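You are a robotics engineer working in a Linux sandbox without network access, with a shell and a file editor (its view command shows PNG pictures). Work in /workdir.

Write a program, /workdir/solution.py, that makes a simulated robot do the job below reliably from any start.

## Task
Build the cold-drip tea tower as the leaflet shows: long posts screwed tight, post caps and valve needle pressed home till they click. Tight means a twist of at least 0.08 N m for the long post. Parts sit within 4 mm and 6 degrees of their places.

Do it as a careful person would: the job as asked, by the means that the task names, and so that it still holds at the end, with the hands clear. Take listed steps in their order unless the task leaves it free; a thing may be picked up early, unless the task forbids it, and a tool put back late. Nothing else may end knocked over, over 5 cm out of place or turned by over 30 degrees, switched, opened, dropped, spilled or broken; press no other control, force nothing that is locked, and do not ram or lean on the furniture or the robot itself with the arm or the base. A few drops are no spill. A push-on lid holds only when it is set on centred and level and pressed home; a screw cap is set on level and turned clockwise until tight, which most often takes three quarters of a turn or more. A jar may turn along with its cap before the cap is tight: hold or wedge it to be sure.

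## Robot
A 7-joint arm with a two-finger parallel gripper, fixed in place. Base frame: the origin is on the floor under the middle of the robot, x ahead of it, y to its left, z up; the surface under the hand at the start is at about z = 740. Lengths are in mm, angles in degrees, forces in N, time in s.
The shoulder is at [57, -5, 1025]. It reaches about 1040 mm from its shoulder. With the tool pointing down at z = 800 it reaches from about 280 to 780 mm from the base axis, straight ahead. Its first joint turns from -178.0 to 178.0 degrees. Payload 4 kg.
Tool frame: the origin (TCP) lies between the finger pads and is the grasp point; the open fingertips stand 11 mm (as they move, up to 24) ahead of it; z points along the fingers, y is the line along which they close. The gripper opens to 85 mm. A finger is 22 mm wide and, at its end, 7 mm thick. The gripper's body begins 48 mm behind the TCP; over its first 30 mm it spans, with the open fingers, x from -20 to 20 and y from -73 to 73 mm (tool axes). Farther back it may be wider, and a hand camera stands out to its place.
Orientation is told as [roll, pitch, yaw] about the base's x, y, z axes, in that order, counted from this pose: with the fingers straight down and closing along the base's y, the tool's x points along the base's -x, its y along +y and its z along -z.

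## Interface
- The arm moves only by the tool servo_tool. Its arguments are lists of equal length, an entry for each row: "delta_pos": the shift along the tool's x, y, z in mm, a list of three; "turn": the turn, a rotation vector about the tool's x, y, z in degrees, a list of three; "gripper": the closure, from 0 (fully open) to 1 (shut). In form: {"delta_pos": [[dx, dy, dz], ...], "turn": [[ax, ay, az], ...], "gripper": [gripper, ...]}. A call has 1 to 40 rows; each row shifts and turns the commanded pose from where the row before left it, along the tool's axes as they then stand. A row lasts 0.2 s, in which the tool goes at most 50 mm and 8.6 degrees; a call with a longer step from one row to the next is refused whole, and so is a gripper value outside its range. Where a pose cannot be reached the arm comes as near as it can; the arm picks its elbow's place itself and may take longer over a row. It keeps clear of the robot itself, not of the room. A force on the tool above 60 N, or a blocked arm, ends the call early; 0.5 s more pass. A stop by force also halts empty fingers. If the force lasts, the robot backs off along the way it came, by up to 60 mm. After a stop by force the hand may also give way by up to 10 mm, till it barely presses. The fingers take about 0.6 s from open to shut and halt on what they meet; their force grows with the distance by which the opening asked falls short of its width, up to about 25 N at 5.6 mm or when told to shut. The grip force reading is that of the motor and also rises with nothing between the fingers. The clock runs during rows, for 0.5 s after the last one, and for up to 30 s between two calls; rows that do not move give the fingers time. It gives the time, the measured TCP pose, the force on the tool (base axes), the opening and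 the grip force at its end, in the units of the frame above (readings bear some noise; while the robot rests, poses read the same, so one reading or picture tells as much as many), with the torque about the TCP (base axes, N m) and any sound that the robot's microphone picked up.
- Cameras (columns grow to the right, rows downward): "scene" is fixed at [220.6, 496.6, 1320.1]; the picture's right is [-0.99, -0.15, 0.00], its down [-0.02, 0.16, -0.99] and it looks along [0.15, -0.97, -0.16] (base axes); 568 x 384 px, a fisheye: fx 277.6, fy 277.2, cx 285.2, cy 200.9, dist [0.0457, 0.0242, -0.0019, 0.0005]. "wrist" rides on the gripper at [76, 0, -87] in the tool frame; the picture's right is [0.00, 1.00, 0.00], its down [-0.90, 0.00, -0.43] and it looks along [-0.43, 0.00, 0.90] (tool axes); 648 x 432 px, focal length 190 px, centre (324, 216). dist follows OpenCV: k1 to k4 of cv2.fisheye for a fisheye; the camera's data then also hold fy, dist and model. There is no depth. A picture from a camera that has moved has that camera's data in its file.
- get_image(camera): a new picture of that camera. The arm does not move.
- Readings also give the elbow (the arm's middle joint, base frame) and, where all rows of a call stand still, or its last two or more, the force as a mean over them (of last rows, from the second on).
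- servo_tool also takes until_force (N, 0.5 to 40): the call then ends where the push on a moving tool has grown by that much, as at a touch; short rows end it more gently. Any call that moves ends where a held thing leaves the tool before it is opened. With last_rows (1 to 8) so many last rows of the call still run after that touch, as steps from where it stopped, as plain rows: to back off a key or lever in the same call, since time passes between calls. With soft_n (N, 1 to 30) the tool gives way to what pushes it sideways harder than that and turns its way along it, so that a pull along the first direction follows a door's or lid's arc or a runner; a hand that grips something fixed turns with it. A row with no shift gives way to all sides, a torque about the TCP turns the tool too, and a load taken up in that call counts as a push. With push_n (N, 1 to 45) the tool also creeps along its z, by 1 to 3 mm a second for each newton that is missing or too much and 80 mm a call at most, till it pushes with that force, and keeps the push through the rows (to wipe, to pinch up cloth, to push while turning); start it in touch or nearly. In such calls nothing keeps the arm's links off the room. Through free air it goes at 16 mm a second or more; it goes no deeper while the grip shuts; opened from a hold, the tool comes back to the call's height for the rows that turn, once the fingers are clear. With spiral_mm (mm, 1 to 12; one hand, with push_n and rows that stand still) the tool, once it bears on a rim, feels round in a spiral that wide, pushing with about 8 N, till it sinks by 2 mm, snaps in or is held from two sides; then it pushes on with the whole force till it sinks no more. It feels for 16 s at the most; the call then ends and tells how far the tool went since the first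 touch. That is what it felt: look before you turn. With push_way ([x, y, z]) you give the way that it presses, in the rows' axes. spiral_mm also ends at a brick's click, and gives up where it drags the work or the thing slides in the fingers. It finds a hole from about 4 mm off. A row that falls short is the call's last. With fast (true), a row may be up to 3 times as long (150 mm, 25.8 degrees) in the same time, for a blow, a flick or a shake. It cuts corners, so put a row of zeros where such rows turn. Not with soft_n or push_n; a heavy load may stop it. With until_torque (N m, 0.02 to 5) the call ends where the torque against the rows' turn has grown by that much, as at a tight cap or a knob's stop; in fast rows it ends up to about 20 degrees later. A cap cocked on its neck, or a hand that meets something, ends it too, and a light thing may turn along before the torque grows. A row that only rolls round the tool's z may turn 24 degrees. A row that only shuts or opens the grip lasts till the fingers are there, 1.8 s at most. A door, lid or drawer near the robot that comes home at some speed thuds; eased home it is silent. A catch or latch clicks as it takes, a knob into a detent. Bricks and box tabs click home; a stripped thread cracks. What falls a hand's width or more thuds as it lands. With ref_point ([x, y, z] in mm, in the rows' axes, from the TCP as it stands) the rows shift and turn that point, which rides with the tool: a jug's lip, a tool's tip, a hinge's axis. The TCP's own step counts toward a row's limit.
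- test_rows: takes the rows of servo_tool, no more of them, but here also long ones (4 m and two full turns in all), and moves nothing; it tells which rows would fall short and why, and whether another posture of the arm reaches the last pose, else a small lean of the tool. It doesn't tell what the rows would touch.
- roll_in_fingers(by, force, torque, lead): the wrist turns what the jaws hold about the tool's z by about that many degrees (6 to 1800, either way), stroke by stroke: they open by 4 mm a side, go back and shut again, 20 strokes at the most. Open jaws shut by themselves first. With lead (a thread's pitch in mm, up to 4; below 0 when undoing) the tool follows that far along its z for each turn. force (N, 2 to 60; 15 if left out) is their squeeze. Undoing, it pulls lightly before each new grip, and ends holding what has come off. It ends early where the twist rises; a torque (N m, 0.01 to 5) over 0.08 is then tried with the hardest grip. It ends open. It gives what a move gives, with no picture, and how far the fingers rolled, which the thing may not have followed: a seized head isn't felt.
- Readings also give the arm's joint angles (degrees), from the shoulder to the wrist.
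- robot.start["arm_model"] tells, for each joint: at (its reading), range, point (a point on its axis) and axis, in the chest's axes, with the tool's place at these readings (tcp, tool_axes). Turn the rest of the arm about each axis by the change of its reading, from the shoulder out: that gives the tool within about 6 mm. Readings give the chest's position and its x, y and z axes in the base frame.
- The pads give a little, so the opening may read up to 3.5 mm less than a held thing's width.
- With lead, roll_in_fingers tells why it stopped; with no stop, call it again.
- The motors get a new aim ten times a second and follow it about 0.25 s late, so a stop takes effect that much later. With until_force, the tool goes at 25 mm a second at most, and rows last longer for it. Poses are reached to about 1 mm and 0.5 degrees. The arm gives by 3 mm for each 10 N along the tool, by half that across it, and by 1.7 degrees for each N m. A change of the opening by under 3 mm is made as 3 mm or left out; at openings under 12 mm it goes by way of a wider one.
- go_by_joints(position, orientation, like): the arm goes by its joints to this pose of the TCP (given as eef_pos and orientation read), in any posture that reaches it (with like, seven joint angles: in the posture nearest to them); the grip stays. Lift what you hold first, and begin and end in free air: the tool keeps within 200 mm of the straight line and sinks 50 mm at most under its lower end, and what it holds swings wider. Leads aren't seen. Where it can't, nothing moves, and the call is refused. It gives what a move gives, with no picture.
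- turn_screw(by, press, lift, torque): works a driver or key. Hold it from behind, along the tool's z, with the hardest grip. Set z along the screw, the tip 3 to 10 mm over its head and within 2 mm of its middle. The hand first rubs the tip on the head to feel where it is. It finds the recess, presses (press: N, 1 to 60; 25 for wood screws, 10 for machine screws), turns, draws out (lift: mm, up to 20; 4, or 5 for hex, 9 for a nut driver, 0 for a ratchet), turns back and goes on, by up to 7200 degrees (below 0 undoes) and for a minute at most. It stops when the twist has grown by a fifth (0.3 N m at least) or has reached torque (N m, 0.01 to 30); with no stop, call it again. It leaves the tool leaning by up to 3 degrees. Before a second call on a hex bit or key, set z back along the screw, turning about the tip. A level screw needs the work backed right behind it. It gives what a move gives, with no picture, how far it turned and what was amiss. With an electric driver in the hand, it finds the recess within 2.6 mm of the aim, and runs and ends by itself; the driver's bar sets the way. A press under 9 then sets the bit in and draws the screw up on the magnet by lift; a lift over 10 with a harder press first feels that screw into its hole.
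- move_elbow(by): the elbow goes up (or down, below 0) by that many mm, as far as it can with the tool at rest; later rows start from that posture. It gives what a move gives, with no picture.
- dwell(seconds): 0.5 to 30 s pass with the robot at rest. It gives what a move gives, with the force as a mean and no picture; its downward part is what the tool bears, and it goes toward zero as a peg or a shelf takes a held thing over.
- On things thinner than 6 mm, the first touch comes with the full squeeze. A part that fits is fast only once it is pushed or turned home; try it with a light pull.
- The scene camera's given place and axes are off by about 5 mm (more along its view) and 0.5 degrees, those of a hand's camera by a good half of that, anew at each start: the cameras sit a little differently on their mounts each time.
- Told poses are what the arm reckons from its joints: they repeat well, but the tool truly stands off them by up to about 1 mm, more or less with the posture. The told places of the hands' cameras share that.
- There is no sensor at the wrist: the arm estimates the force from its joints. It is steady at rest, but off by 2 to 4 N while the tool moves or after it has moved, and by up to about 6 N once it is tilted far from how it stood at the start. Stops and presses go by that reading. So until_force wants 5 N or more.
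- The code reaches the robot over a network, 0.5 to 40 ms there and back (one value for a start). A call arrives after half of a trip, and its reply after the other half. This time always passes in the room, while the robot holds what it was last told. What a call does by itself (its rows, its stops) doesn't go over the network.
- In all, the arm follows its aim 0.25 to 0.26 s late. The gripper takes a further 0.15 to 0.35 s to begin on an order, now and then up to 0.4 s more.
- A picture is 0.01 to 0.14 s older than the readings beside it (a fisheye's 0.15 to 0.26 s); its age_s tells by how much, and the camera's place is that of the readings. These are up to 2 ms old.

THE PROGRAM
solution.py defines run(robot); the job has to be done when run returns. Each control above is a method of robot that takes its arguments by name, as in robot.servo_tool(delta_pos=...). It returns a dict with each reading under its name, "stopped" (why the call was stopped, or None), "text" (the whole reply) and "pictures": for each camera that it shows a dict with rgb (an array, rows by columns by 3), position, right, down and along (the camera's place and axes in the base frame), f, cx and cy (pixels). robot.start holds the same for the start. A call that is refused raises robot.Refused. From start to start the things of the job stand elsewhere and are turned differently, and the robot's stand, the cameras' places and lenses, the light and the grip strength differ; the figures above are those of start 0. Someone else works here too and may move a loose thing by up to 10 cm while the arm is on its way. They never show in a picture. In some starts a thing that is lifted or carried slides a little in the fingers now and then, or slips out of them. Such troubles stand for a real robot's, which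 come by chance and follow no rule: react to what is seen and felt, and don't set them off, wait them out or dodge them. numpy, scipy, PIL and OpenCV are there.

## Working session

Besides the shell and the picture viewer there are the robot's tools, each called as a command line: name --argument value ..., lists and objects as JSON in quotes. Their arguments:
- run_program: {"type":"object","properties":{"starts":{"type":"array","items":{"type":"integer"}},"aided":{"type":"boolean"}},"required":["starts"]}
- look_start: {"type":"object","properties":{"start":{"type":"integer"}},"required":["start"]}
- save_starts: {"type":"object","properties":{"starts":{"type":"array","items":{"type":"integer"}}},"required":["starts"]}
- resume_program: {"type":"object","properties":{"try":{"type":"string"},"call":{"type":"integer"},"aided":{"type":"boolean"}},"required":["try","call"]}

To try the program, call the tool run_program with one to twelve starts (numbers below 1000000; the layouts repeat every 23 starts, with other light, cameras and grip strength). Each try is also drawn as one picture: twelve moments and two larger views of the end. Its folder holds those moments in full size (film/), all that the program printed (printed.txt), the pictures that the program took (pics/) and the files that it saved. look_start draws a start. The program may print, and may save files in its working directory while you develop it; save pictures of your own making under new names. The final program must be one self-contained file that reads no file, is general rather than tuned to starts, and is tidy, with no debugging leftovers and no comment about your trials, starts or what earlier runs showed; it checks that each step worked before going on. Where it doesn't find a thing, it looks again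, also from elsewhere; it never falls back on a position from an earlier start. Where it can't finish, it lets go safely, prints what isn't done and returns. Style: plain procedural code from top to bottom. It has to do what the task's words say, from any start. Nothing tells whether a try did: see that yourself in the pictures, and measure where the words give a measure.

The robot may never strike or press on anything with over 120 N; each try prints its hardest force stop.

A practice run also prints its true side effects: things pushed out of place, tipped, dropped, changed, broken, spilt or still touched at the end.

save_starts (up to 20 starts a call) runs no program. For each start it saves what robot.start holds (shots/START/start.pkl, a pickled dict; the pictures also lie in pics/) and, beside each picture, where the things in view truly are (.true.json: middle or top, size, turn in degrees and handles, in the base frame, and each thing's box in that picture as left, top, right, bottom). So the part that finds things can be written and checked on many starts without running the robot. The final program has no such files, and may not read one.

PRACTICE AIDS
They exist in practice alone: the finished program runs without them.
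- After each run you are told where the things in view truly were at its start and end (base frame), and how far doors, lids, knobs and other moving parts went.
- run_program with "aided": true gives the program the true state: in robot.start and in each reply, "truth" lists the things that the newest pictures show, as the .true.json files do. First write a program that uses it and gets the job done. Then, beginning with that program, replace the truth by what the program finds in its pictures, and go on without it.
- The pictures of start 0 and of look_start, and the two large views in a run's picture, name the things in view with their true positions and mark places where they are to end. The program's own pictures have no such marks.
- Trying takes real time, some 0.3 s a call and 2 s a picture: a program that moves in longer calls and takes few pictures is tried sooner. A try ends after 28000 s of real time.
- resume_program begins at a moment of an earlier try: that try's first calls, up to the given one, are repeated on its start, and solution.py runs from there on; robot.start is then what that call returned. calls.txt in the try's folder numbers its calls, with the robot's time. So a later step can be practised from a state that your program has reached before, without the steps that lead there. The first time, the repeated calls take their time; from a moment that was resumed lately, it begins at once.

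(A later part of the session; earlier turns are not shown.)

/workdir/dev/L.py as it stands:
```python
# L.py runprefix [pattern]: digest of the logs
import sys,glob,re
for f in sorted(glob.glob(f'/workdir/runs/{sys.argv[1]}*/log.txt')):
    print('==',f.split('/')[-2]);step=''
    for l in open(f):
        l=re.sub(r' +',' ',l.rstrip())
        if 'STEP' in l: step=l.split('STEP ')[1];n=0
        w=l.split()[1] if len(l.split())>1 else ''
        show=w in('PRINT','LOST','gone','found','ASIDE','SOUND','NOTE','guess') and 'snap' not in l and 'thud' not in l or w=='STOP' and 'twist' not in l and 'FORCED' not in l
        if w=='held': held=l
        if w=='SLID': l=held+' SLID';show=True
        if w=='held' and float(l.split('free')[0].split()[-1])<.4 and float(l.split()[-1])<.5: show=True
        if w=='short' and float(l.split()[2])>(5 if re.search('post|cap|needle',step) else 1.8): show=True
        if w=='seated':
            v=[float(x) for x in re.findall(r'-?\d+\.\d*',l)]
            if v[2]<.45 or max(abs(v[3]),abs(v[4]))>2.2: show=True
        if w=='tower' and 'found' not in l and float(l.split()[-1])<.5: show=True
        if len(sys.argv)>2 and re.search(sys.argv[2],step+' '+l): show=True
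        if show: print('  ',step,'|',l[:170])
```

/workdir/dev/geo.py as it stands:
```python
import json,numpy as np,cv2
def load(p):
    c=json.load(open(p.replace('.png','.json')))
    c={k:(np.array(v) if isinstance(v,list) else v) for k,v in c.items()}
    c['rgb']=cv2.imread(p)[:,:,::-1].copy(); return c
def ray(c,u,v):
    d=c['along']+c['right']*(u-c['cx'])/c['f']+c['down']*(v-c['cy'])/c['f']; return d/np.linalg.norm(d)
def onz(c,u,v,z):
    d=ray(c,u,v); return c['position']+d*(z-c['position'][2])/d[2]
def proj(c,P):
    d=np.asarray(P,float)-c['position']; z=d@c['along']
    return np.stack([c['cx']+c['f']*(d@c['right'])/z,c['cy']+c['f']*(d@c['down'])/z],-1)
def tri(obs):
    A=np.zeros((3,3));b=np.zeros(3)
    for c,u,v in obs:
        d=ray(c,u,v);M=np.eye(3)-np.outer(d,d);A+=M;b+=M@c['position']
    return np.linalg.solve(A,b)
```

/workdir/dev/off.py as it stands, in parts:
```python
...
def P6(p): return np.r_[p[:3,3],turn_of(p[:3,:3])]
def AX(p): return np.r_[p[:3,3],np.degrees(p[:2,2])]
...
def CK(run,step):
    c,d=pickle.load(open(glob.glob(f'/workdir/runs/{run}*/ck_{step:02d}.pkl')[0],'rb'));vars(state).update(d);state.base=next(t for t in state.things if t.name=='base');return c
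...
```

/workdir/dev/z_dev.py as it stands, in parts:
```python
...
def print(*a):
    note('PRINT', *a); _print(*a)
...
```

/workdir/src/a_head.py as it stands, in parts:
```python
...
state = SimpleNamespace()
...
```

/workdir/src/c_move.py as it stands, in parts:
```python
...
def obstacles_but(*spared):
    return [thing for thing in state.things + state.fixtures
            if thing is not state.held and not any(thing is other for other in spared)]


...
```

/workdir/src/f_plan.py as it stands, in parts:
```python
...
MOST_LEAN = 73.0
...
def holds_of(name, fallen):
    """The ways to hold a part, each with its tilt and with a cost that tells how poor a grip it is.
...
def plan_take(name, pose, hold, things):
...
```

run_program --starts '[74,87,69,71]' --aided true

```text
start 74: the program ran to its end; ended at 621 s after 237 calls; force stops 0; side effects: none; picture: runs/033_start74/film.png
truly, at the start (base frame, mm): tower base middle [600.0, -22.0, 757.0], turned -88.0 degrees; short post middle [502.0, 360.0, 791.0], turned 85.0 degrees; short post middle [551.0, 356.0, 791.0], turned 85.0 degrees; short post middle [601.0, 351.0, 791.0], turned 85.0 degrees; shelf ring middle [503.0, 206.0, 747.0], turned 103.0 degrees; shelf ring middle [719.0, 208.0, 747.0], turned 161.0 degrees; glass carafe middle [841.0, -138.0, 779.0], turned 29.0 degrees; carafe funnel middle [604.0, -295.0, 748.0], turned -77.0 degrees; short leaf glass middle [563.0, -183.0, 776.0], turned -86.0 degrees; tall water glass middle [919.0, -256.0, 787.0], turned 125.0 degrees; stemmed leaf filter middle [435.0, -35.0, 777.0], turned 86.0 degrees; drip spreader middle [523.0, -295.0, 748.0], turned 83.0 degrees; ice grid middle [482.0, -422.0, 773.0], turned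 -69.0 degrees; wooden lid middle [423.0, -124.0, 748.0], turned -179.0 degrees; long post middle [506.0, 408.0, 827.0], turned 85.0 degrees; post cap middle [419.0, -192.0, 750.0], turned -122.0 degrees
truly, at the end (base frame, mm): tower base middle [600.0, -22.0, 757.0], turned -88.0 degrees; short post middle [502.0, 361.0, 791.0], turned 85.0 degrees; short post middle [551.0, 355.0, 791.0], turned 85.0 degrees; short post middle [601.0, 351.0, 791.0], turned 85.0 degrees; shelf ring middle [503.0, 206.0, 747.0], turned 103.0 degrees; shelf ring middle [719.0, 208.0, 747.0], turned 161.0 degrees; glass carafe middle [841.0, -138.0, 779.0], turned 29.0 degrees; carafe funnel middle [604.0, -295.0, 748.0], turned -77.0 degrees; short leaf glass middle [563.0, -183.0, 776.0], turned -86.0 degrees; tall water glass middle [919.0, -256.0, 787.0], turned 125.0 degrees; stemmed leaf filter middle [435.0, -35.0, 777.0], turned 86.0 degrees; drip spreader middle [523.0, -295.0, 748.0], turned 83.0 degrees; ice grid middle [482.0, -422.0, 773.0], turned -69.0 degrees; wooden lid middle [423.0, -124.0, 748.0], turned -179.0 degrees; long post middle [625.0, 501.0, 748.0], turned -55.0 degrees; post cap middle [419.0, -192.0, 750.0], turned -122.0 degrees
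Trouble: the long post slipped out of the fingers
Trouble: the arm was stopped: stopped in row 14: the held thing left the tool; the commanded pose is now the measured one
Trouble: the long post is out of reach
Trouble: the long post is out of reach
Trouble: the long post is out of reach
Trouble: the long post is out of reach
Trouble: the long post is out of reach
Trouble: the long post is out of reach
Trouble: the long post is out of reach
Trouble: the long post is out of reach
Stopped: the long post is out of reach
Not done: long post, carafe, funnel, ring, leaf glass, filter, spreader, short post, short post, short post, ring, cap, cap, cap, water glass, needle, ice grid, lid
END done 2 cpu 107 time 620.8

start 87: the program ran to its end; ended at 1124 s after 542 calls; force stops 0; side effects: dt needle is still touched; picture: runs/033_start87/film.png
truly, at the start (base frame, mm): tower base middle [519.0, -72.0, 757.0], turned -90.0 degrees; short post middle [578.0, 316.0, 791.0], turned 80.0 degrees; short post middle [627.0, 308.0, 791.0], turned 80.0 degrees; short post middle [677.0, 299.0, 791.0], turned 80.0 degrees; shelf ring middle [473.0, 162.0, 747.0], turned 105.0 degrees; shelf ring middle [684.0, 140.0, 747.0], turned 87.0 degrees; glass carafe middle [700.0, -153.0, 779.0], turned 22.0 degrees; carafe funnel middle [721.0, -259.0, 748.0], turned -180.0 degrees; short leaf glass middle [746.0, -352.0, 767.0], turned -83.0 degrees; tall water glass middle [381.0, -556.0, 787.0], turned 16.0 degrees; stemmed leaf filter middle [398.0, -379.0, 777.0], turned -85.0 degrees; drip spreader middle [557.0, -380.0, 748.0], turned 11.0 degrees; ice grid middle [516.0, -521.0, 773.0], turned -59.0 degrees; wooden lid middle [531.0, -244.0,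 748.0], turned -124.0 degrees; long post middle [587.0, 364.0, 827.0], turned 80.0 degrees; post cap middle [404.0, -282.0, 750.0], turned -105.0 degrees
truly, at the end (base frame, mm): tower base middle [519.0, -72.0, 757.0], turned -90.0 degrees; short post middle [486.0, -15.0, 959.0], turned 66.0 degrees; short post middle [585.0, -72.0, 959.0], turned 45.0 degrees; shelf ring middle [519.0, -72.0, 906.0], turned 150.0 degrees; shelf ring middle [519.0, -72.0, 987.0], turned 150.0 degrees; glass carafe middle [519.0, -73.0, 803.0], turned -23.0 degrees; carafe funnel middle [519.0, -73.0, 843.0], turned -54.0 degrees; short leaf glass middle [519.0, -72.0, 894.0], turned -33.0 degrees; tall water glass middle [520.0, -72.0, 1003.0], turned 66.0 degrees; drip spreader middle [519.0, -73.0, 932.0], turned 35.0 degrees; ice grid middle [516.0, -521.0, 773.0], turned -59.0 degrees; wooden lid middle [531.0, -244.0, 748.0], turned -124.0 degrees; long post middle [585.0, -72.0, 845.0], turned 35.0 degrees; post cap middle [486.0, -129.0, 1005.0], turned -81.0 degrees; long post middle [486.0, -129.0, 845.0], turned 40.0 degrees; post cap middle [585.0, -72.0, 1005.0], turned -125.0 degrees
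Trouble: the cap is not where it was
Stopped: 42 is not a number from 0.5 to 40
Not done: needle, ice grid, lid
END done 17 cpu 62 time 1123.9

start 69: the program ran to its end; ended at 1070 s after 514 calls; force stops 0; side effects: none; picture: runs/033_start69/film.png
truly, at the start (base frame, mm): tower base middle [523.0, -44.0, 757.0], turned -90.0 degrees; short post middle [465.0, 362.0, 791.0], turned 74.0 degrees; short post middle [513.0, 348.0, 791.0], turned 74.0 degrees; short post middle [561.0, 334.0, 791.0], turned 74.0 degrees; shelf ring middle [401.0, 168.0, 747.0], turned 111.0 degrees; shelf ring middle [627.0, 207.0, 747.0], turned 174.0 degrees; glass carafe middle [765.0, -150.0, 779.0], turned -96.0 degrees; carafe funnel middle [670.0, 52.0, 748.0], turned 20.0 degrees; short leaf glass middle [588.0, -519.0, 776.0], turned -136.0 degrees; tall water glass middle [801.0, -289.0, 787.0], turned 45.0 degrees; stemmed leaf filter middle [442.0, -524.0, 777.0], turned 58.0 degrees; drip spreader middle [464.0, -360.0, 748.0], turned 108.0 degrees; ice grid middle [532.0, -191.0, 773.0], turned 80.0 degrees; wooden lid middle [430.0, -258.0, 748.0], turned -175.0 degrees; long post middle [478.0, 408.0, 827.0], turned 74.0 degrees; post cap middle [672.0, -132.0, 750.0], turned 172.0 degrees
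truly, at the end (base frame, mm): tower base middle [523.0, -44.0, 757.0], turned -90.0 degrees; short post middle [490.0, -101.0, 959.0], turned 53.0 degrees; shelf ring middle [524.0, -44.0, 987.0], turned 30.0 degrees; shelf ring middle [524.0, -45.0, 906.0], turned 150.0 degrees; glass carafe middle [525.0, -44.0, 803.0], turned 24.0 degrees; short leaf glass middle [524.0, -45.0, 894.0], turned -96.0 degrees; tall water glass middle [523.0, -45.0, 1003.0], turned 59.0 degrees; drip spreader middle [524.0, -45.0, 932.0], turned 142.0 degrees; ice grid middle [523.0, -44.0, 1031.0], turned 120.0 degrees; wooden lid middle [523.0, -45.0, 1052.0], turned -144.0 degrees; long post middle [490.0, -101.0, 845.0], turned 55.0 degrees; post cap middle [491.0, 13.0, 1005.0], turned -178.0 degrees; long post middle [589.0, -44.0, 845.0], turned 30.0 degrees; post cap middle [490.0, -101.0, 1005.0], turned -81.0 degrees; long post middle [490.0, 13.0, 845.0], turned 70.0 degrees; post cap middle [590.0, -44.0, 1005.0], turned -126.0 degrees
END done 20 cpu 49 time 1069.7

start 71: the program ran to its end; ended at 1024 s after 458 calls; force stops 0; side effects: dt needle is still touched; picture: runs/033_start71/film.png
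truly, at the start (base frame, mm): tower base middle [400.0, -91.0, 757.0], turned -180.0 degrees; short post middle [510.0, 320.0, 791.0], turned 80.0 degrees; short post middle [559.0, 312.0, 791.0], turned 80.0 degrees; short post middle [608.0, 303.0, 791.0], turned 80.0 degrees; shelf ring middle [344.0, 154.0, 747.0], turned 110.0 degrees; shelf ring middle [562.0, 177.0, 747.0], turned 179.0 degrees; glass carafe middle [577.0, -74.0, 779.0], turned -45.0 degrees; carafe funnel middle [567.0, -246.0, 748.0], turned -158.0 degrees; short leaf glass middle [700.0, -158.0, 776.0], turned -130.0 degrees; tall water glass middle [759.0, -318.0, 787.0], turned 64.0 degrees; stemmed leaf filter middle [304.0, -518.0, 777.0], turned -42.0 degrees; drip spreader middle [337.0, -432.0, 748.0], turned -140.0 degrees; ice grid middle [507.0, -586.0, 773.0], turned 117.0 degrees; wooden lid middle [330.0, -272.0, 748.0], turned 44.0 degrees; long post middle [518.0, 368.0, 827.0], turned 80.0 degrees; post cap middle [348.0, -354.0, 750.0], turned -6.0 degrees
truly, at the end (base frame, mm): tower base middle [400.0, -91.0, 757.0], turned 180.0 degrees; short post middle [344.0, -58.0, 959.0], turned 55.0 degrees; short post middle [458.0, -59.0, 959.0], turned 56.0 degrees; shelf ring middle [401.0, -92.0, 906.0], turned -60.0 degrees; shelf ring middle [401.0, -92.0, 987.0], turned -180.0 degrees; glass carafe middle [402.0, -91.0, 803.0], turned -65.0 degrees; carafe funnel middle [403.0, -91.0, 843.0], turned 106.0 degrees; short leaf glass middle [402.0, -92.0, 894.0], turned -130.0 degrees; tall water glass middle [401.0, -92.0, 1003.0], turned 149.0 degrees; drip spreader middle [402.0, -93.0, 932.0], turned -100.0 degrees; ice grid middle [507.0, -586.0, 773.0],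 turned 117.0 degrees; wooden lid middle [330.0, -272.0, 748.0], turned 44.0 degrees; long post middle [400.0, -157.0, 845.0], turned 16.0 degrees; post cap middle [344.0, -58.0, 1005.0], turned -151.0 degrees; long post middle [343.0, -58.0, 845.0], turned 62.0 degrees; post cap middle [401.0, -158.0, 1005.0], turned -87.0 degrees
Stopped: 42 is not a number from 0.5 to 40
Not done: needle, ice grid, lid
END done 17 cpu 50 time 1024.1
```

```bash
cd /workdir; python dev/L.py 033 | cut -c1-220; awk '/STEP 17 /,/STEP 18 /' runs/033_start87/log.txt | cut -c1-200; awk '/STEP 17 /,/STEP 18 /' runs/033_start71/log.txt | cut -c1-200; awk '/STEP 17 /,/STEP 18 /' runs/033_start69/log.txt | cut -c1-200
```

```text
== 033_start69
   9 short post | [257] short 11.0 [-0.42 0.7 ] [-1.3, 1.0, 3.0] [-0.35, 0.21, -0.2]
   13 cap | [350] held [ 0.16 0.02 0.1 0. 0.02 -0. ] 0.54 free [ 0.1 -0.01 0.33 0. 1.05 0. ] 0.67 SLID
   14 cap | [377] held [-0.09 -0.05 -0.1 0.01 0.04 0. ] 0.58 free [ 0.03 -0.19 -0.33 -0. 0.01 0. ] 0.76 SLID
   15 cap | [404] held [-0.14 -0.05 -0.07 0.01 -0.05 0. ] 0.67 free [-0.08 -0.21 -0.09 0. -1.4 0. ] 0.81 SLID
   19 lid | [514] PRINT END done 20 cpu 49 time 1069.7
== 033_start71
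   17 needle | [458] PRINT Stopped: 42 is not a number from 0.5 to 40
   17 needle | [458] PRINT Not done: needle, ice grid, lid
   17 needle | [458] PRINT END done 17 cpu 50 time 1024.1
== 033_start74
   0 long post | [50] PRINT Trouble: the long post slipped out of the fingers
   0 long post | [63] STOP stopped in row 14: the held thing left the tool; the commanded pose is now the measured one
   0 long post | [63] PRINT Trouble: the arm was stopped: stopped in row 14: the held thing left the tool; the commanded pose is now the measured one
   0 long post | [79] guess long post [624. 501. 748.] 90 0.91
   0 long post | [79] found again [('long post', array([624., 501., 748.]), 90, 35, 0.83)]
   2 long post | [125] PRINT Trouble: the long post is out of reach
   2 long post | [141] guess long post [625. 501. 748.] 90 0.43
   2 long post | [141] found again [('long post', array([624., 500., 748.]), 90, 35, 0.85)]
   2 long post | [141] PRINT Trouble: the long post is out of reach
   2 long post | [157] guess long post [624. 501. 748.] 90 0.92
   2 long post | [157] found again [('long post', array([624., 501., 748.]), 90, 35, 0.86)]
   2 long post | [157] PRINT Trouble: the long post is out of reach
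   2 long post | [173] guess long post [624. 501. 748.] 90 0.43
   2 long post | [173] found again [('long post', array([624., 500., 748.]), 90, 35, 0.89)]
   2 long post | [173] PRINT Trouble: the long post is out of reach
   2 long post | [189] guess long post [625. 501. 748.] 90 0.91
   2 long post | [189] found again [('long post', array([624., 500., 748.]), 90, 35, 0.85)]
   2 long post | [189] PRINT Trouble: the long post is out of reach
   2 long post | [205] guess long post [625. 501. 748.] 90 0.91
   2 long post | [205] found again [('long post', array([624., 500., 748.]), 90, 35, 0.86)]
   2 long post | [205] PRINT Trouble: the long post is out of reach
   2 long post | [221] guess long post [624. 501. 748.] 90 0.43
   2 long post | [221] found again [('long post', array([624., 500., 748.]), 90, 35, 0.83)]
   2 long post | [221] PRINT Trouble: the long post is out of reach
   2 long post | [237] guess long post [624. 501. 748.] 90 0.4
   2 long post | [237] found again [('long post', array([624., 500., 748.]), 90, 35, 0.86)]
   2 long post | [237] PRINT Trouble: the long post is out of reach
   2 long post | [237] PRINT Stopped: the long post is out of reach
   2 long post | [237] PRINT Not done: long post, carafe, funnel, ring, leaf glass, filter, spreader, short post, short post, short post, ring, cap, cap, cap, water glass, needle, ice gri
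   2 long post | [237] PRINT END done 2 cpu 107 time 620.8
== 033_start87
   0 long post | [41] ASIDE leaf glass [ 710.7 -357.57 763.61 56.29 8.62] [423.04 360.74 763.61 -55.76 11.56] 83.7
   6 leaf glass | [228] held [ 0. -0.13 1.05 -0.11 -0.34 -0. ] 0.35 free [-3.38 0.17 3.86 -0.4 -0.32 -0. ] 0.62 SLID
   6 leaf glass | [238] tower [-0.42 -0.51 0.32 0.21 -0.09 0.06] 0.46
   14 cap | [412] held [-0.12 0.06 -0.1 0. 0.01 -0. ] 0.4 free [ 0.03 0.11 -0.43 0.01 0.38 -0. ] 0.46 SLID
   15 cap | [437] PRINT Trouble: the cap is not where it was
   15 cap | [459] guess cap [ 783. -493. 750.] 0 0.64
   15 cap | [459] found again [('cap', array([ 782., -493., 750.]), 0, 110, 0.56)]
   17 needle | [542] PRINT Stopped: 42 is not a number from 0.5 to 40
   17 needle | [542] PRINT Not done: needle, ice grid, lid
   17 needle | [542] PRINT END done 17 cpu 62 time 1123.9
[514] STEP 17 needle
[514]   way [529.27 325.17 746.     0.    -0.  ] merit 19.97 open 26 tilt 0.0 terms [ 34.72 570.92 865.5    0.28   0.    -0.  ]
[517]   hover [-0.51 -0.05 -0.  ] 0.84
[520]   close [-0.02  0.03 -0.  ] 0.86 off [-0.41 -0.46 -0.02  0.04  0.21 -0.1 ]
[521]   width 7.7
[521]   in hand [ 0.04 -0.    0.   -0.    0.2  -0.  ]
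[525]   held [-0.2  -0.06 -0.11  0.03 -0.1  -0.  ] 0.74 free [-0.03 -0.07 -0.44  0.05 -0.36  0.  ] 0.71
[525]   tower [-0.04  0.    0.57 -0.1   0.07  0.  ] 0.66
[525]   bearer [0.09 0.14] 0.59
[528]     at 14 [-0.   -0.52  0.02 -0.08 -0.09 -0.3 ]
[531]     SOUND heard: snap
[531]     short 3.62 [ 0.55 -0.49] [1.4, 0.1, -2.0] [0.06, 0.31, -0.13]
[532]   pressed [521.1, -73.2, 1079.0] [1.2, 0.2, 19.4] 4
[535]   eased [521.2, -72.8, 1079.0] [2.4, 0.1, 6.4] 4
[542] PRINT Stopped: 42 is not a number from 0.5 to 40
[542] PRINT Not done: needle, ice grid, lid
[542] PRINT END done 17 cpu 62 time 1123.9
[429] STEP 17 needle
[429]   way [460.41 327.97 746.     0.     0.  ] merit 19.98 open 26 tilt 0.0 terms [ 39.32 517.59 865.5    0.68   0.     0.  ]
[432]   hover [ 0.18  0.37 -0.  ] 0.88
[435]   close [-0.28 -0.05  0.  ] 0.89 off [ 0.18 -0.89 -0.6   0.11 -0.38 -0.27]
[437]   width 7.9
[437]   in hand [ 0.15  0.   -0.2   0.   -0.3  -0.  ]
[441]   held [ 0.   -0.07  0.   -0.   -0.   -0.  ] 0.77 free [-0.02 -0.02 -0.07  0.02  0.03  0.  ] 0.78
[441]   tower [ 0.02  0.87  0.11 -0.12  0.06  0.04] 0.71
[441]   bearer [0.09 0.24] 0.62
[444]     at 14 [ 0.29  0.19  0.8   0.24  0.14 -0.14]
[447]     SOUND heard: snap
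[447]     short 4.3 [0.89 0.19] [1.0, -0.5, -2.6] [0.19, 0.26, 0.08]
[448]   pressed [404.4, -93.4, 1078.1] [2.4, 0.3, 20.2] 4
[451]   eased [403.8, -92.7, 1077.9] [1.7, -0.9, 5.9] 4
[458] PRINT Stopped: 42 is not a number from 0.5 to 40
[458] PRINT Not done: needle, ice grid, lid
[458] PRINT END done 17 cpu 50 time 1024.1
[443] STEP 17 needle
[443]   way [416.84 376.01 746.    -0.    -0.  ] merit 19.96 open 26 tilt 0.0 terms [ 46.5  518.38 865.5   -1.5   -0.    -0.  ]
[446]   hover [-0.11 -0.25 -0.  ] 0.88
[449]   close [-0.35  0.1  -0.  ] 0.89 off [ 0.89  0.02 -0.48 -0.09  0.09 -0.25]
[451]   width 8.0
[451]   in hand [-0.56 -0.    0.6  -0.    0.1  -0.  ]
[455]   held [ 0.11 -0.04  0.08  0.05  0.03 -0.  ] 0.68 free [-0.02 -0.03  0.5   0.07  0.13 -0.  ] 0.66
[455]   tower [ 0.54 -0.04  0.24  0.03 -0.14  0.  ] 0.65
[455]   bearer [-0.12 -0.  ] 0.6
[458]     at 14 [-0.4   0.19  0.42  0.04 -0.04 -0.17]
[461]     short 3.42 [-0.61  0.2 ] [2.2, -1.8, 1.5] [0.24, 0.29, -0.11]
[462]     SOUND heard: snap
[462]   pressed [524.5, -44.7, 1079.8] [0.8, -0.5, 20.7] 4
[465]   eased [524.6, -44.7, 1079.8] [2.5, -0.6, 6.2] 4
[469]   tower [-0.1  -0.06  0.1   0.02 -0.18  0.01] 0.65
[469]   bearer [-0.21 -0.06] 0.64
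[469]   seated [-0.68  0.09] 0.75 off seat [ 1.75 -0.09]
[469] STEP 18 ice grid
```

```bash
cd /workdir && sed -n 1,22p runs/033_start74/log.txt | cut -c1-220; awk '$1>=42 && $1<=66' runs/033_start74/moves.txt | cut -c1-260
```

```text
[41] mount [ 0.   -1.68 -5.3  -0.1  -0.28 -0.12  0.79]
[41] mount [-0.3   1.25 -2.78 -0.04 -0.33 -0.14 -0.12] 0.24 area (np.float64(376.0), np.float64(1018.0), np.float64(-634.0), 700) base [599.42 -22.27 740.    -0.     0.    31.82]
[41] parts [] {}
[41] STEP 0 long post
[41]   way [505.65 407.83 746.     0.     0.  ] merit 19.25 open 34 tilt 0.0 terms [ 42.46 604.09 870.   -27.46   0.     0.  ]
[44]   hover [-0.32 -0.2   0.  ] 0.79
[47]   close [ 0.04  0.04 -0.  ] 0.84 off [ 0.24 -0.24 -0.19  0.39 -0.07 -0.1 ]
[48]   width 15.6
[48]   in hand [-0.45 -0.    0.3   0.   -0.1  -0.  ]
[50] PRINT Trouble: the long post slipped out of the fingers
[63]     STOP stopped in row 14: the held thing left the tool; the commanded pose is now the measured one
[63] PRINT Trouble: the arm was stopped: stopped in row 14: the held thing left the tool; the commanded pose is now the measured one
[64]     SOUND heard: thud
[79]   guess long post [624. 501. 748.] 90 0.91
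[79] found again [('long post', array([624., 501., 748.]), 90, 35, 0.83)]
[79]   way [555.24 402.83 746.     0.     0.  ] merit 19.23 open 34 tilt 0.0 terms [ 39.13 638.38 870.   -24.13   0.     0.  ]
[82]   hover [-0.21  0.36  0.  ] 0.79
[85]   close [-0.37 -0.12  0.  ] 0.86 off [ 1.39 -0.68  0.61 -0.03  0.01 -0.23]
[87]   width 15.6
[87]   in hand [-0.63 -0.   -0.3  -0.    0.1  -0.  ]
[91]   held [ 0.19  0.25  0.11  0.1   0.1  -0.  ] 0.85 free [ 0.03  0.27  0.55  0.16  0.43 -0.  ] 0.83
[91]   tower [ 0.04 -0.5   0.13  0.18 -0.02  0.33] 0.84
42 servo_tool 17 84.3 [506.8, 408.3, 949.2] [-0.1, 0.0, -165.1] J [48.9, 45.1, 15.3, 57.3, -11.0, 78.8, -20.9] E [261.1, 222.0, 1321.0] F [-0.4, -1.3, -1.5] 85.2 None []
43 servo_tool 1 85.7 [506.7, 408.3, 949.2] [-0.1, 0.0, -165.1] J [48.9, 45.1, 15.3, 57.4, -11.1, 78.7, -20.9] E [261.1, 222.0, 1321.0] F [-0.5, -1.2, -1.4] 34.4 None []
45 servo_tool 2 86.9 [505.7, 408.1, 940.4] [-0.1, 0.0, -165.0] J [49.0, 45.3, 15.2, 58.6, -11.1, 77.3, -20.8] E [261.2, 223.1, 1320.0] F [0.0, -1.9, -0.5] 34.4 None []
46 servo_tool 16 90.6 [505.8, 407.3, 870.0] [0.4, 0.1, -165.1] J [50.1, 48.9, 16.2, 65.1, -12.7, 67.7, -19.4] E [267.8, 241.1, 1299.9] F [-2.5, -1.1, -0.7] 34.4 None []
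48 servo_tool 1 92.0 [505.8, 407.6, 870.3] [0.2, 0.1, -165.1] J [50.0, 48.8, 16.2, 65.2, -12.8, 67.6, -19.4] E [267.9, 240.0, 1299.9] F [-2.7, -0.7, -0.6] 15.6 None []
49 servo_tool 4 93.5 [505.7, 407.4, 881.6] [0.3, 0.1, -165.1] J [50.1, 48.2, 16.3, 64.2, -12.5, 69.2, -19.6] E [266.0, 238.2, 1304.0] F [-0.5, 0.3, -1.5] 15.6 None []
50 servo_tool 5 95.1 [506.0, 407.6, 950.8] [0.3, 0.3, -165.1] J [49.7, 44.9, 16.5, 57.5, -11.4, 78.8, -20.7] E [256.9, 223.8, 1320.9] F [-0.4, 0.1, 1.2] 7.9 None []
51 servo_tool 17 99.0 [503.3, 337.0, 1003.7] [0.4, 0.1, 82.6] J [57.2, 39.8, 42.1, 64.2, -25.6, 85.0, -117.2] E [213.1, 225.2, 1345.1] F [-0.7, -0.6, -2.2] 7.9 None []
53 servo_tool 13 102.3 [576.8, 404.0, 1004.4] [-0.1, 0.0, 172.9] J [42.3, 55.1, 20.8, 26.7, -17.3, 99.5, -40.1] E [320.0, 229.0, 1264.1] F [-0.4, -1.2, -1.8] 7.6 None []
55 servo_tool 14 105.7 [509.9, 477.4, 1004.8] [0.3, 0.0, -88.4] J [48.9, 54.7, 10.3, 26.8, -8.3, 98.7, 47.4] E [290.2, 256.1, 1267.0] F [-0.5, 0.1, -1.6] 7.6 None []
57 servo_tool 13 109.0 [437.0, 409.7, 1004.6] [-0.1, 0.2, 2.5] J [43.0, 36.5, -8.4, 63.0, 5.0, 81.1, 132.0] E [246.0, 165.9, 1364.0] F [-1.1, 1.0, -2.5] 7.6 None []
59 servo_tool 2 113.4 [473.9, 401.5, 1004.4] [0.2, 0.1, -0.5] J [40.4, 39.3, -7.7, 57.8, 4.7, 83.1, 132.6] E [266.0, 168.0, 1350.9] F [-1.1, -0.9, -1.6] 7.6 None []
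61 servo_tool 13 116.7 [520.7, 443.9, 1004.2] [0.3, 0.0, -91.2] J [46.5, 50.5, 9.2, 35.7, -6.9, 93.9, 47.6] E [288.0, 232.0, 1291.9] F [-0.9, -1.3, -0.2] 7.6 None []
63 servo_tool 14 119.9 [564.0, 396.0, 1005.4] [0.1, 0.0, 173.2] J [45.1, 51.7, 25.5, 34.7, -19.8, 96.2, -37.6] E [297.9, 231.2, 1282.8] F [-1.0, -1.5, -2.3] 0.0 stopped in row 14: the held thing left the tool; the commanded pose is now the measured one []
64 servo_tool 13 123.1 [502.7, 337.3, 1005.4] [-0.1, -0.1, 82.4] J [59.1, 40.1, 45.7, 64.8, -27.6, 85.2, -116.2] E [207.0, 231.9, 1344.1] F [-1.1, -0.2, 0.0] 0.0 None []
66 servo_tool 13 126.3 [576.9, 403.4, 1004.2] [0.1, -0.1, 173.0] J [42.8, 55.5, 23.8, 26.4, -19.8, 100.1, -39.4] E [318.9, 232.1, 1261.0] F [-0.7, -1.2, 0.4] 0.0 None []
```

View /workdir/runs/033_start74/film.png

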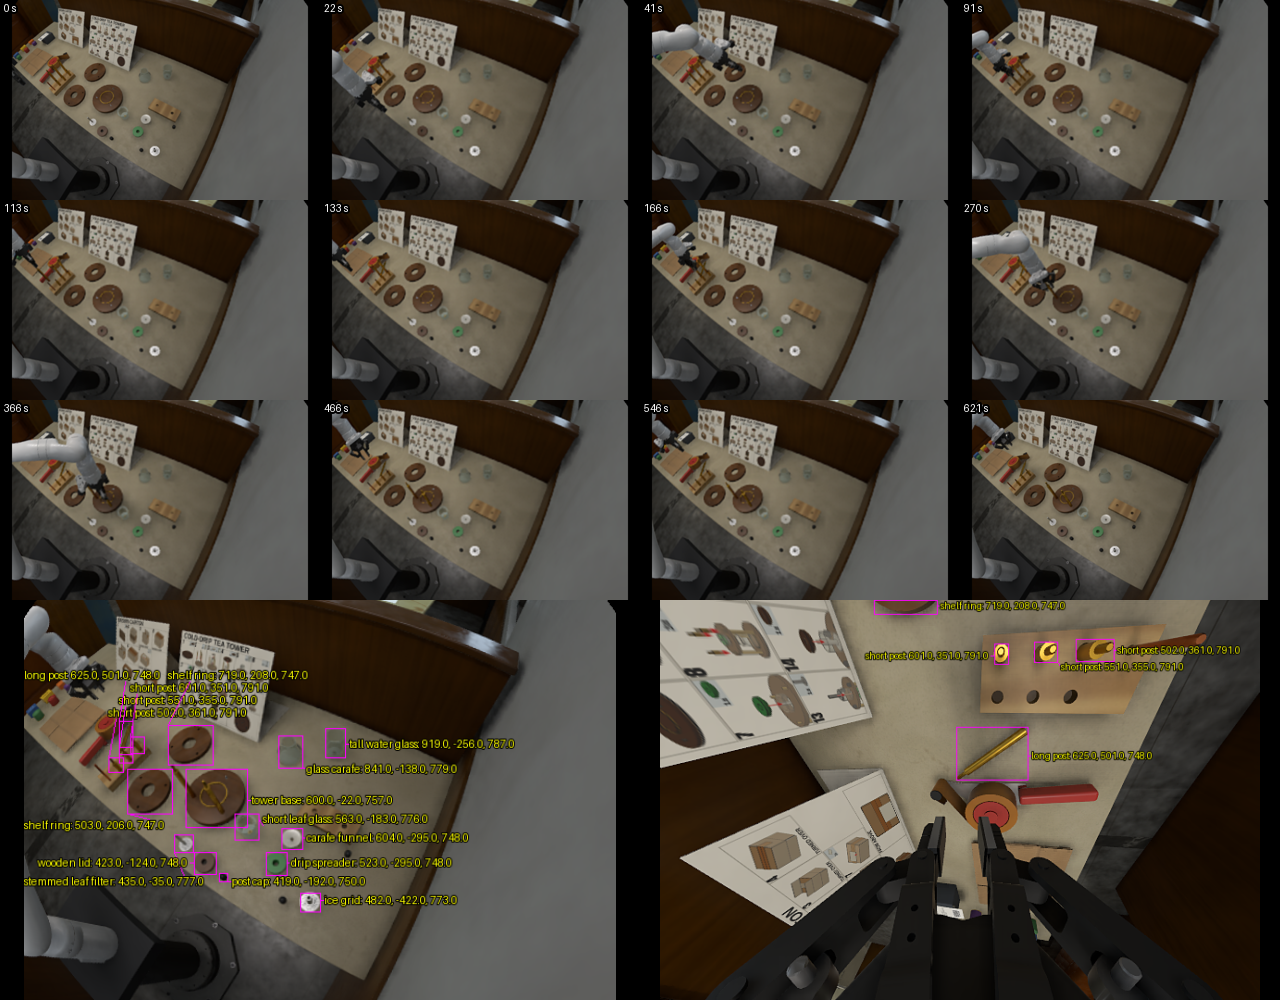

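```bash
cd /workdir && cat dev/top.py | head -30; cat > dev/q.py <<'E'
exec(open('/workdir/dev/off.py').read())
import time
CK('033_start74',2);state.opening=85
part=[t for t in state.things if t.name=='long post' and not t.built][0]
print(AX(part.pose),state.area)
for f in state.fixtures: print(f.name,P6(f.pose),f.half_size)
things=obstacles_but(part)
H=holds_of(part.name,True);print(len(H))
t=time.time()
for hold,tilt,cost in H:
    if abs(tilt-90)<MOST_LEAN:
        w=plan_take(part.name,part.pose,hold,things)
        w0=plan_take(part.name,part.pose,hold,state.fixtures[:1])
        if w0.merit>-np.inf: print(tilt,np.linalg.inv(hold)[:3,3],cost,w.merit,w0.merit)
print(time.time()-t)
E
python dev/q.py | head -70
```

```text
# top view of what is known
def topview(part=None,tool=None,opening=40,R=170,sc=1.0,c=None):
    c=middle_of(part.name,part.pose) if c is None else c
    im=np.full((int(2*R*sc),int(2*R*sc),3),255,np.uint8)
    def px(p): return np.round(np.c_[(R-(p[:,1]-c[1]))*sc,(R-(p[:,0]-c[0]))*sc]).astype(np.int32)
    for t in state.fixtures[1:]:
        cv2.polylines(im,[cv2.convexHull(px(carried(t.pose,CORNERS*t.half_size)))],True,(200,120,0),1)
    for t in state.things:
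        col=(0,0,255) if t is part else (0,0,0)
        for q in px(carried(t.pose,shape_points(t.name,4.0))): cv2.circle(im,tuple(int(a) for a in q),0,col,-1)
    if tool is not None:
        for q in px(carried(tool,hand_points(opening))): cv2.circle(im,tuple(int(a) for a in q),0,(0,160,0),-1)
    return im
[557.77 454.31 747.94  47.04  32.71] (np.float64(376.0), np.float64(1018.0), np.float64(-634.0), 700)
table [600.   0. 690.   0.   0.   0.] [2000. 2000.   50.]
wall [  600. -1139.  1000.     0.     0.     0.] [2000.  500. 1000.]
wall [1523.    0. 1000.    0.    0.    0.] [ 500. 2000. 1000.]
leaflet [970.46 -28.   844.23   0.    30.     0.  ] [ 60.  23. 160.]
leaflet [970.46  17.   844.23   0.    30.     0.  ] [ 60.  23. 160.]
leaflet [970.46  62.   844.23   0.    30.     0.  ] [ 60.  23. 160.]
leaflet [970.46 107.   844.23   0.    30.     0.  ] [ 60.  23. 160.]
leaflet [973.46 152.   844.23   0.    30.     0.  ] [ 60.  23. 160.]
leaflet [973.46 197.   844.23   0.    30.     0.  ] [ 60.  23. 160.]
leaflet [973.46 242.   844.23   0.    30.     0.  ] [ 60.  23. 160.]
leaflet [973.46 287.   844.23   0.    30.     0.  ] [ 60.  23. 160.]
leaflet [973.46 332.   844.23   0.    30.     0.  ] [ 60.  23. 160.]
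leaflet [973.46 377.   844.23   0.    30.     0.  ] [ 60.  23. 160.]
leaflet [976.46 422.   844.23   0.    30.     0.  ] [ 60.  23. 160.]
leaflet [1000.46  512.    844.23    0.     30.      0.  ] [ 60.  23. 160.]
leaflet [1000.46  557.    844.23    0.     30.      0.  ] [ 60.  23. 160.]
leaflet [1000.46  602.    844.23    0.     30.      0.  ] [ 60.  23. 160.]
leaflet [1000.46  647.    844.23    0.     30.      0.  ] [ 60.  23. 160.]
leaflet [1000.46  692.    844.23    0.     30.      0.  ] [ 60.  23. 160.]
leaflet [1000.46  737.    844.23    0.     30.      0.  ] [ 60.  23. 160.]
leaflet [1000.46  782.    844.23    0.     30.      0.  ] [ 60.  23. 160.]
leaflet [1000.46  827.    844.23    0.     30.      0.  ] [ 60.  23. 160.]
leaflet [1000.46  872.    844.23    0.     30.      0.  ] [ 60.  23. 160.]
leaflet [1000.46  917.    844.23    0.     30.      0.  ] [ 60.  23. 160.]
other [529.59 381.99 755.     0.     0.    84.81] [ 48.75 104.7   15.  ]
other [589.72 621.05 780.     0.     0.    87.56] [ 70.28 157.74  40.  ]
other [ 706. -358.  755.    0.    0.   90.] [90. 39. 15.]
342
90 [-19.5  -0.   15. ] 5.610772563176896 4.979333975428641 17.315436114465218
90 [-19.5  -0.   15. ] 5.610772563176896 4.979333975428641 17.315436114465218
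104 [-19.93  -0.    89.8 ] 0.749227436823104 -inf 18.142797751471893
104 [-19.93  -0.    63.  ] 1.3907725631768961 15.003735300508566 19.77408903670496
104 [-19.93  -0.    36.2 ] 3.530772563176896 6.017401095888189 19.756551945088162
104 [-19.93  -0.     9.4 ] 5.670772563176896 0.57294832656076 19.737071365514744
114 [-20.36  -0.   113.19] 2.689227436823104 -inf 19.72471073821985
114 [-20.36  -0.    86.39] 0.529227436823104 -inf 19.6915482158834
114 [-20.36  -0.    59.59] 1.590772563176896 11.90983827650615 19.65207171658305
114 [-20.36  -0.    32.79] 3.7507725631768962 2.3957747553800512 19.60322694654412
114 [-20.36  -0.     5.99] 5.870772563176896 -inf 17.29693078639181
124 [-19.96  -0.   110.38] 2.589227436823104 -inf 13.097385692941886
6.270737648010254
```

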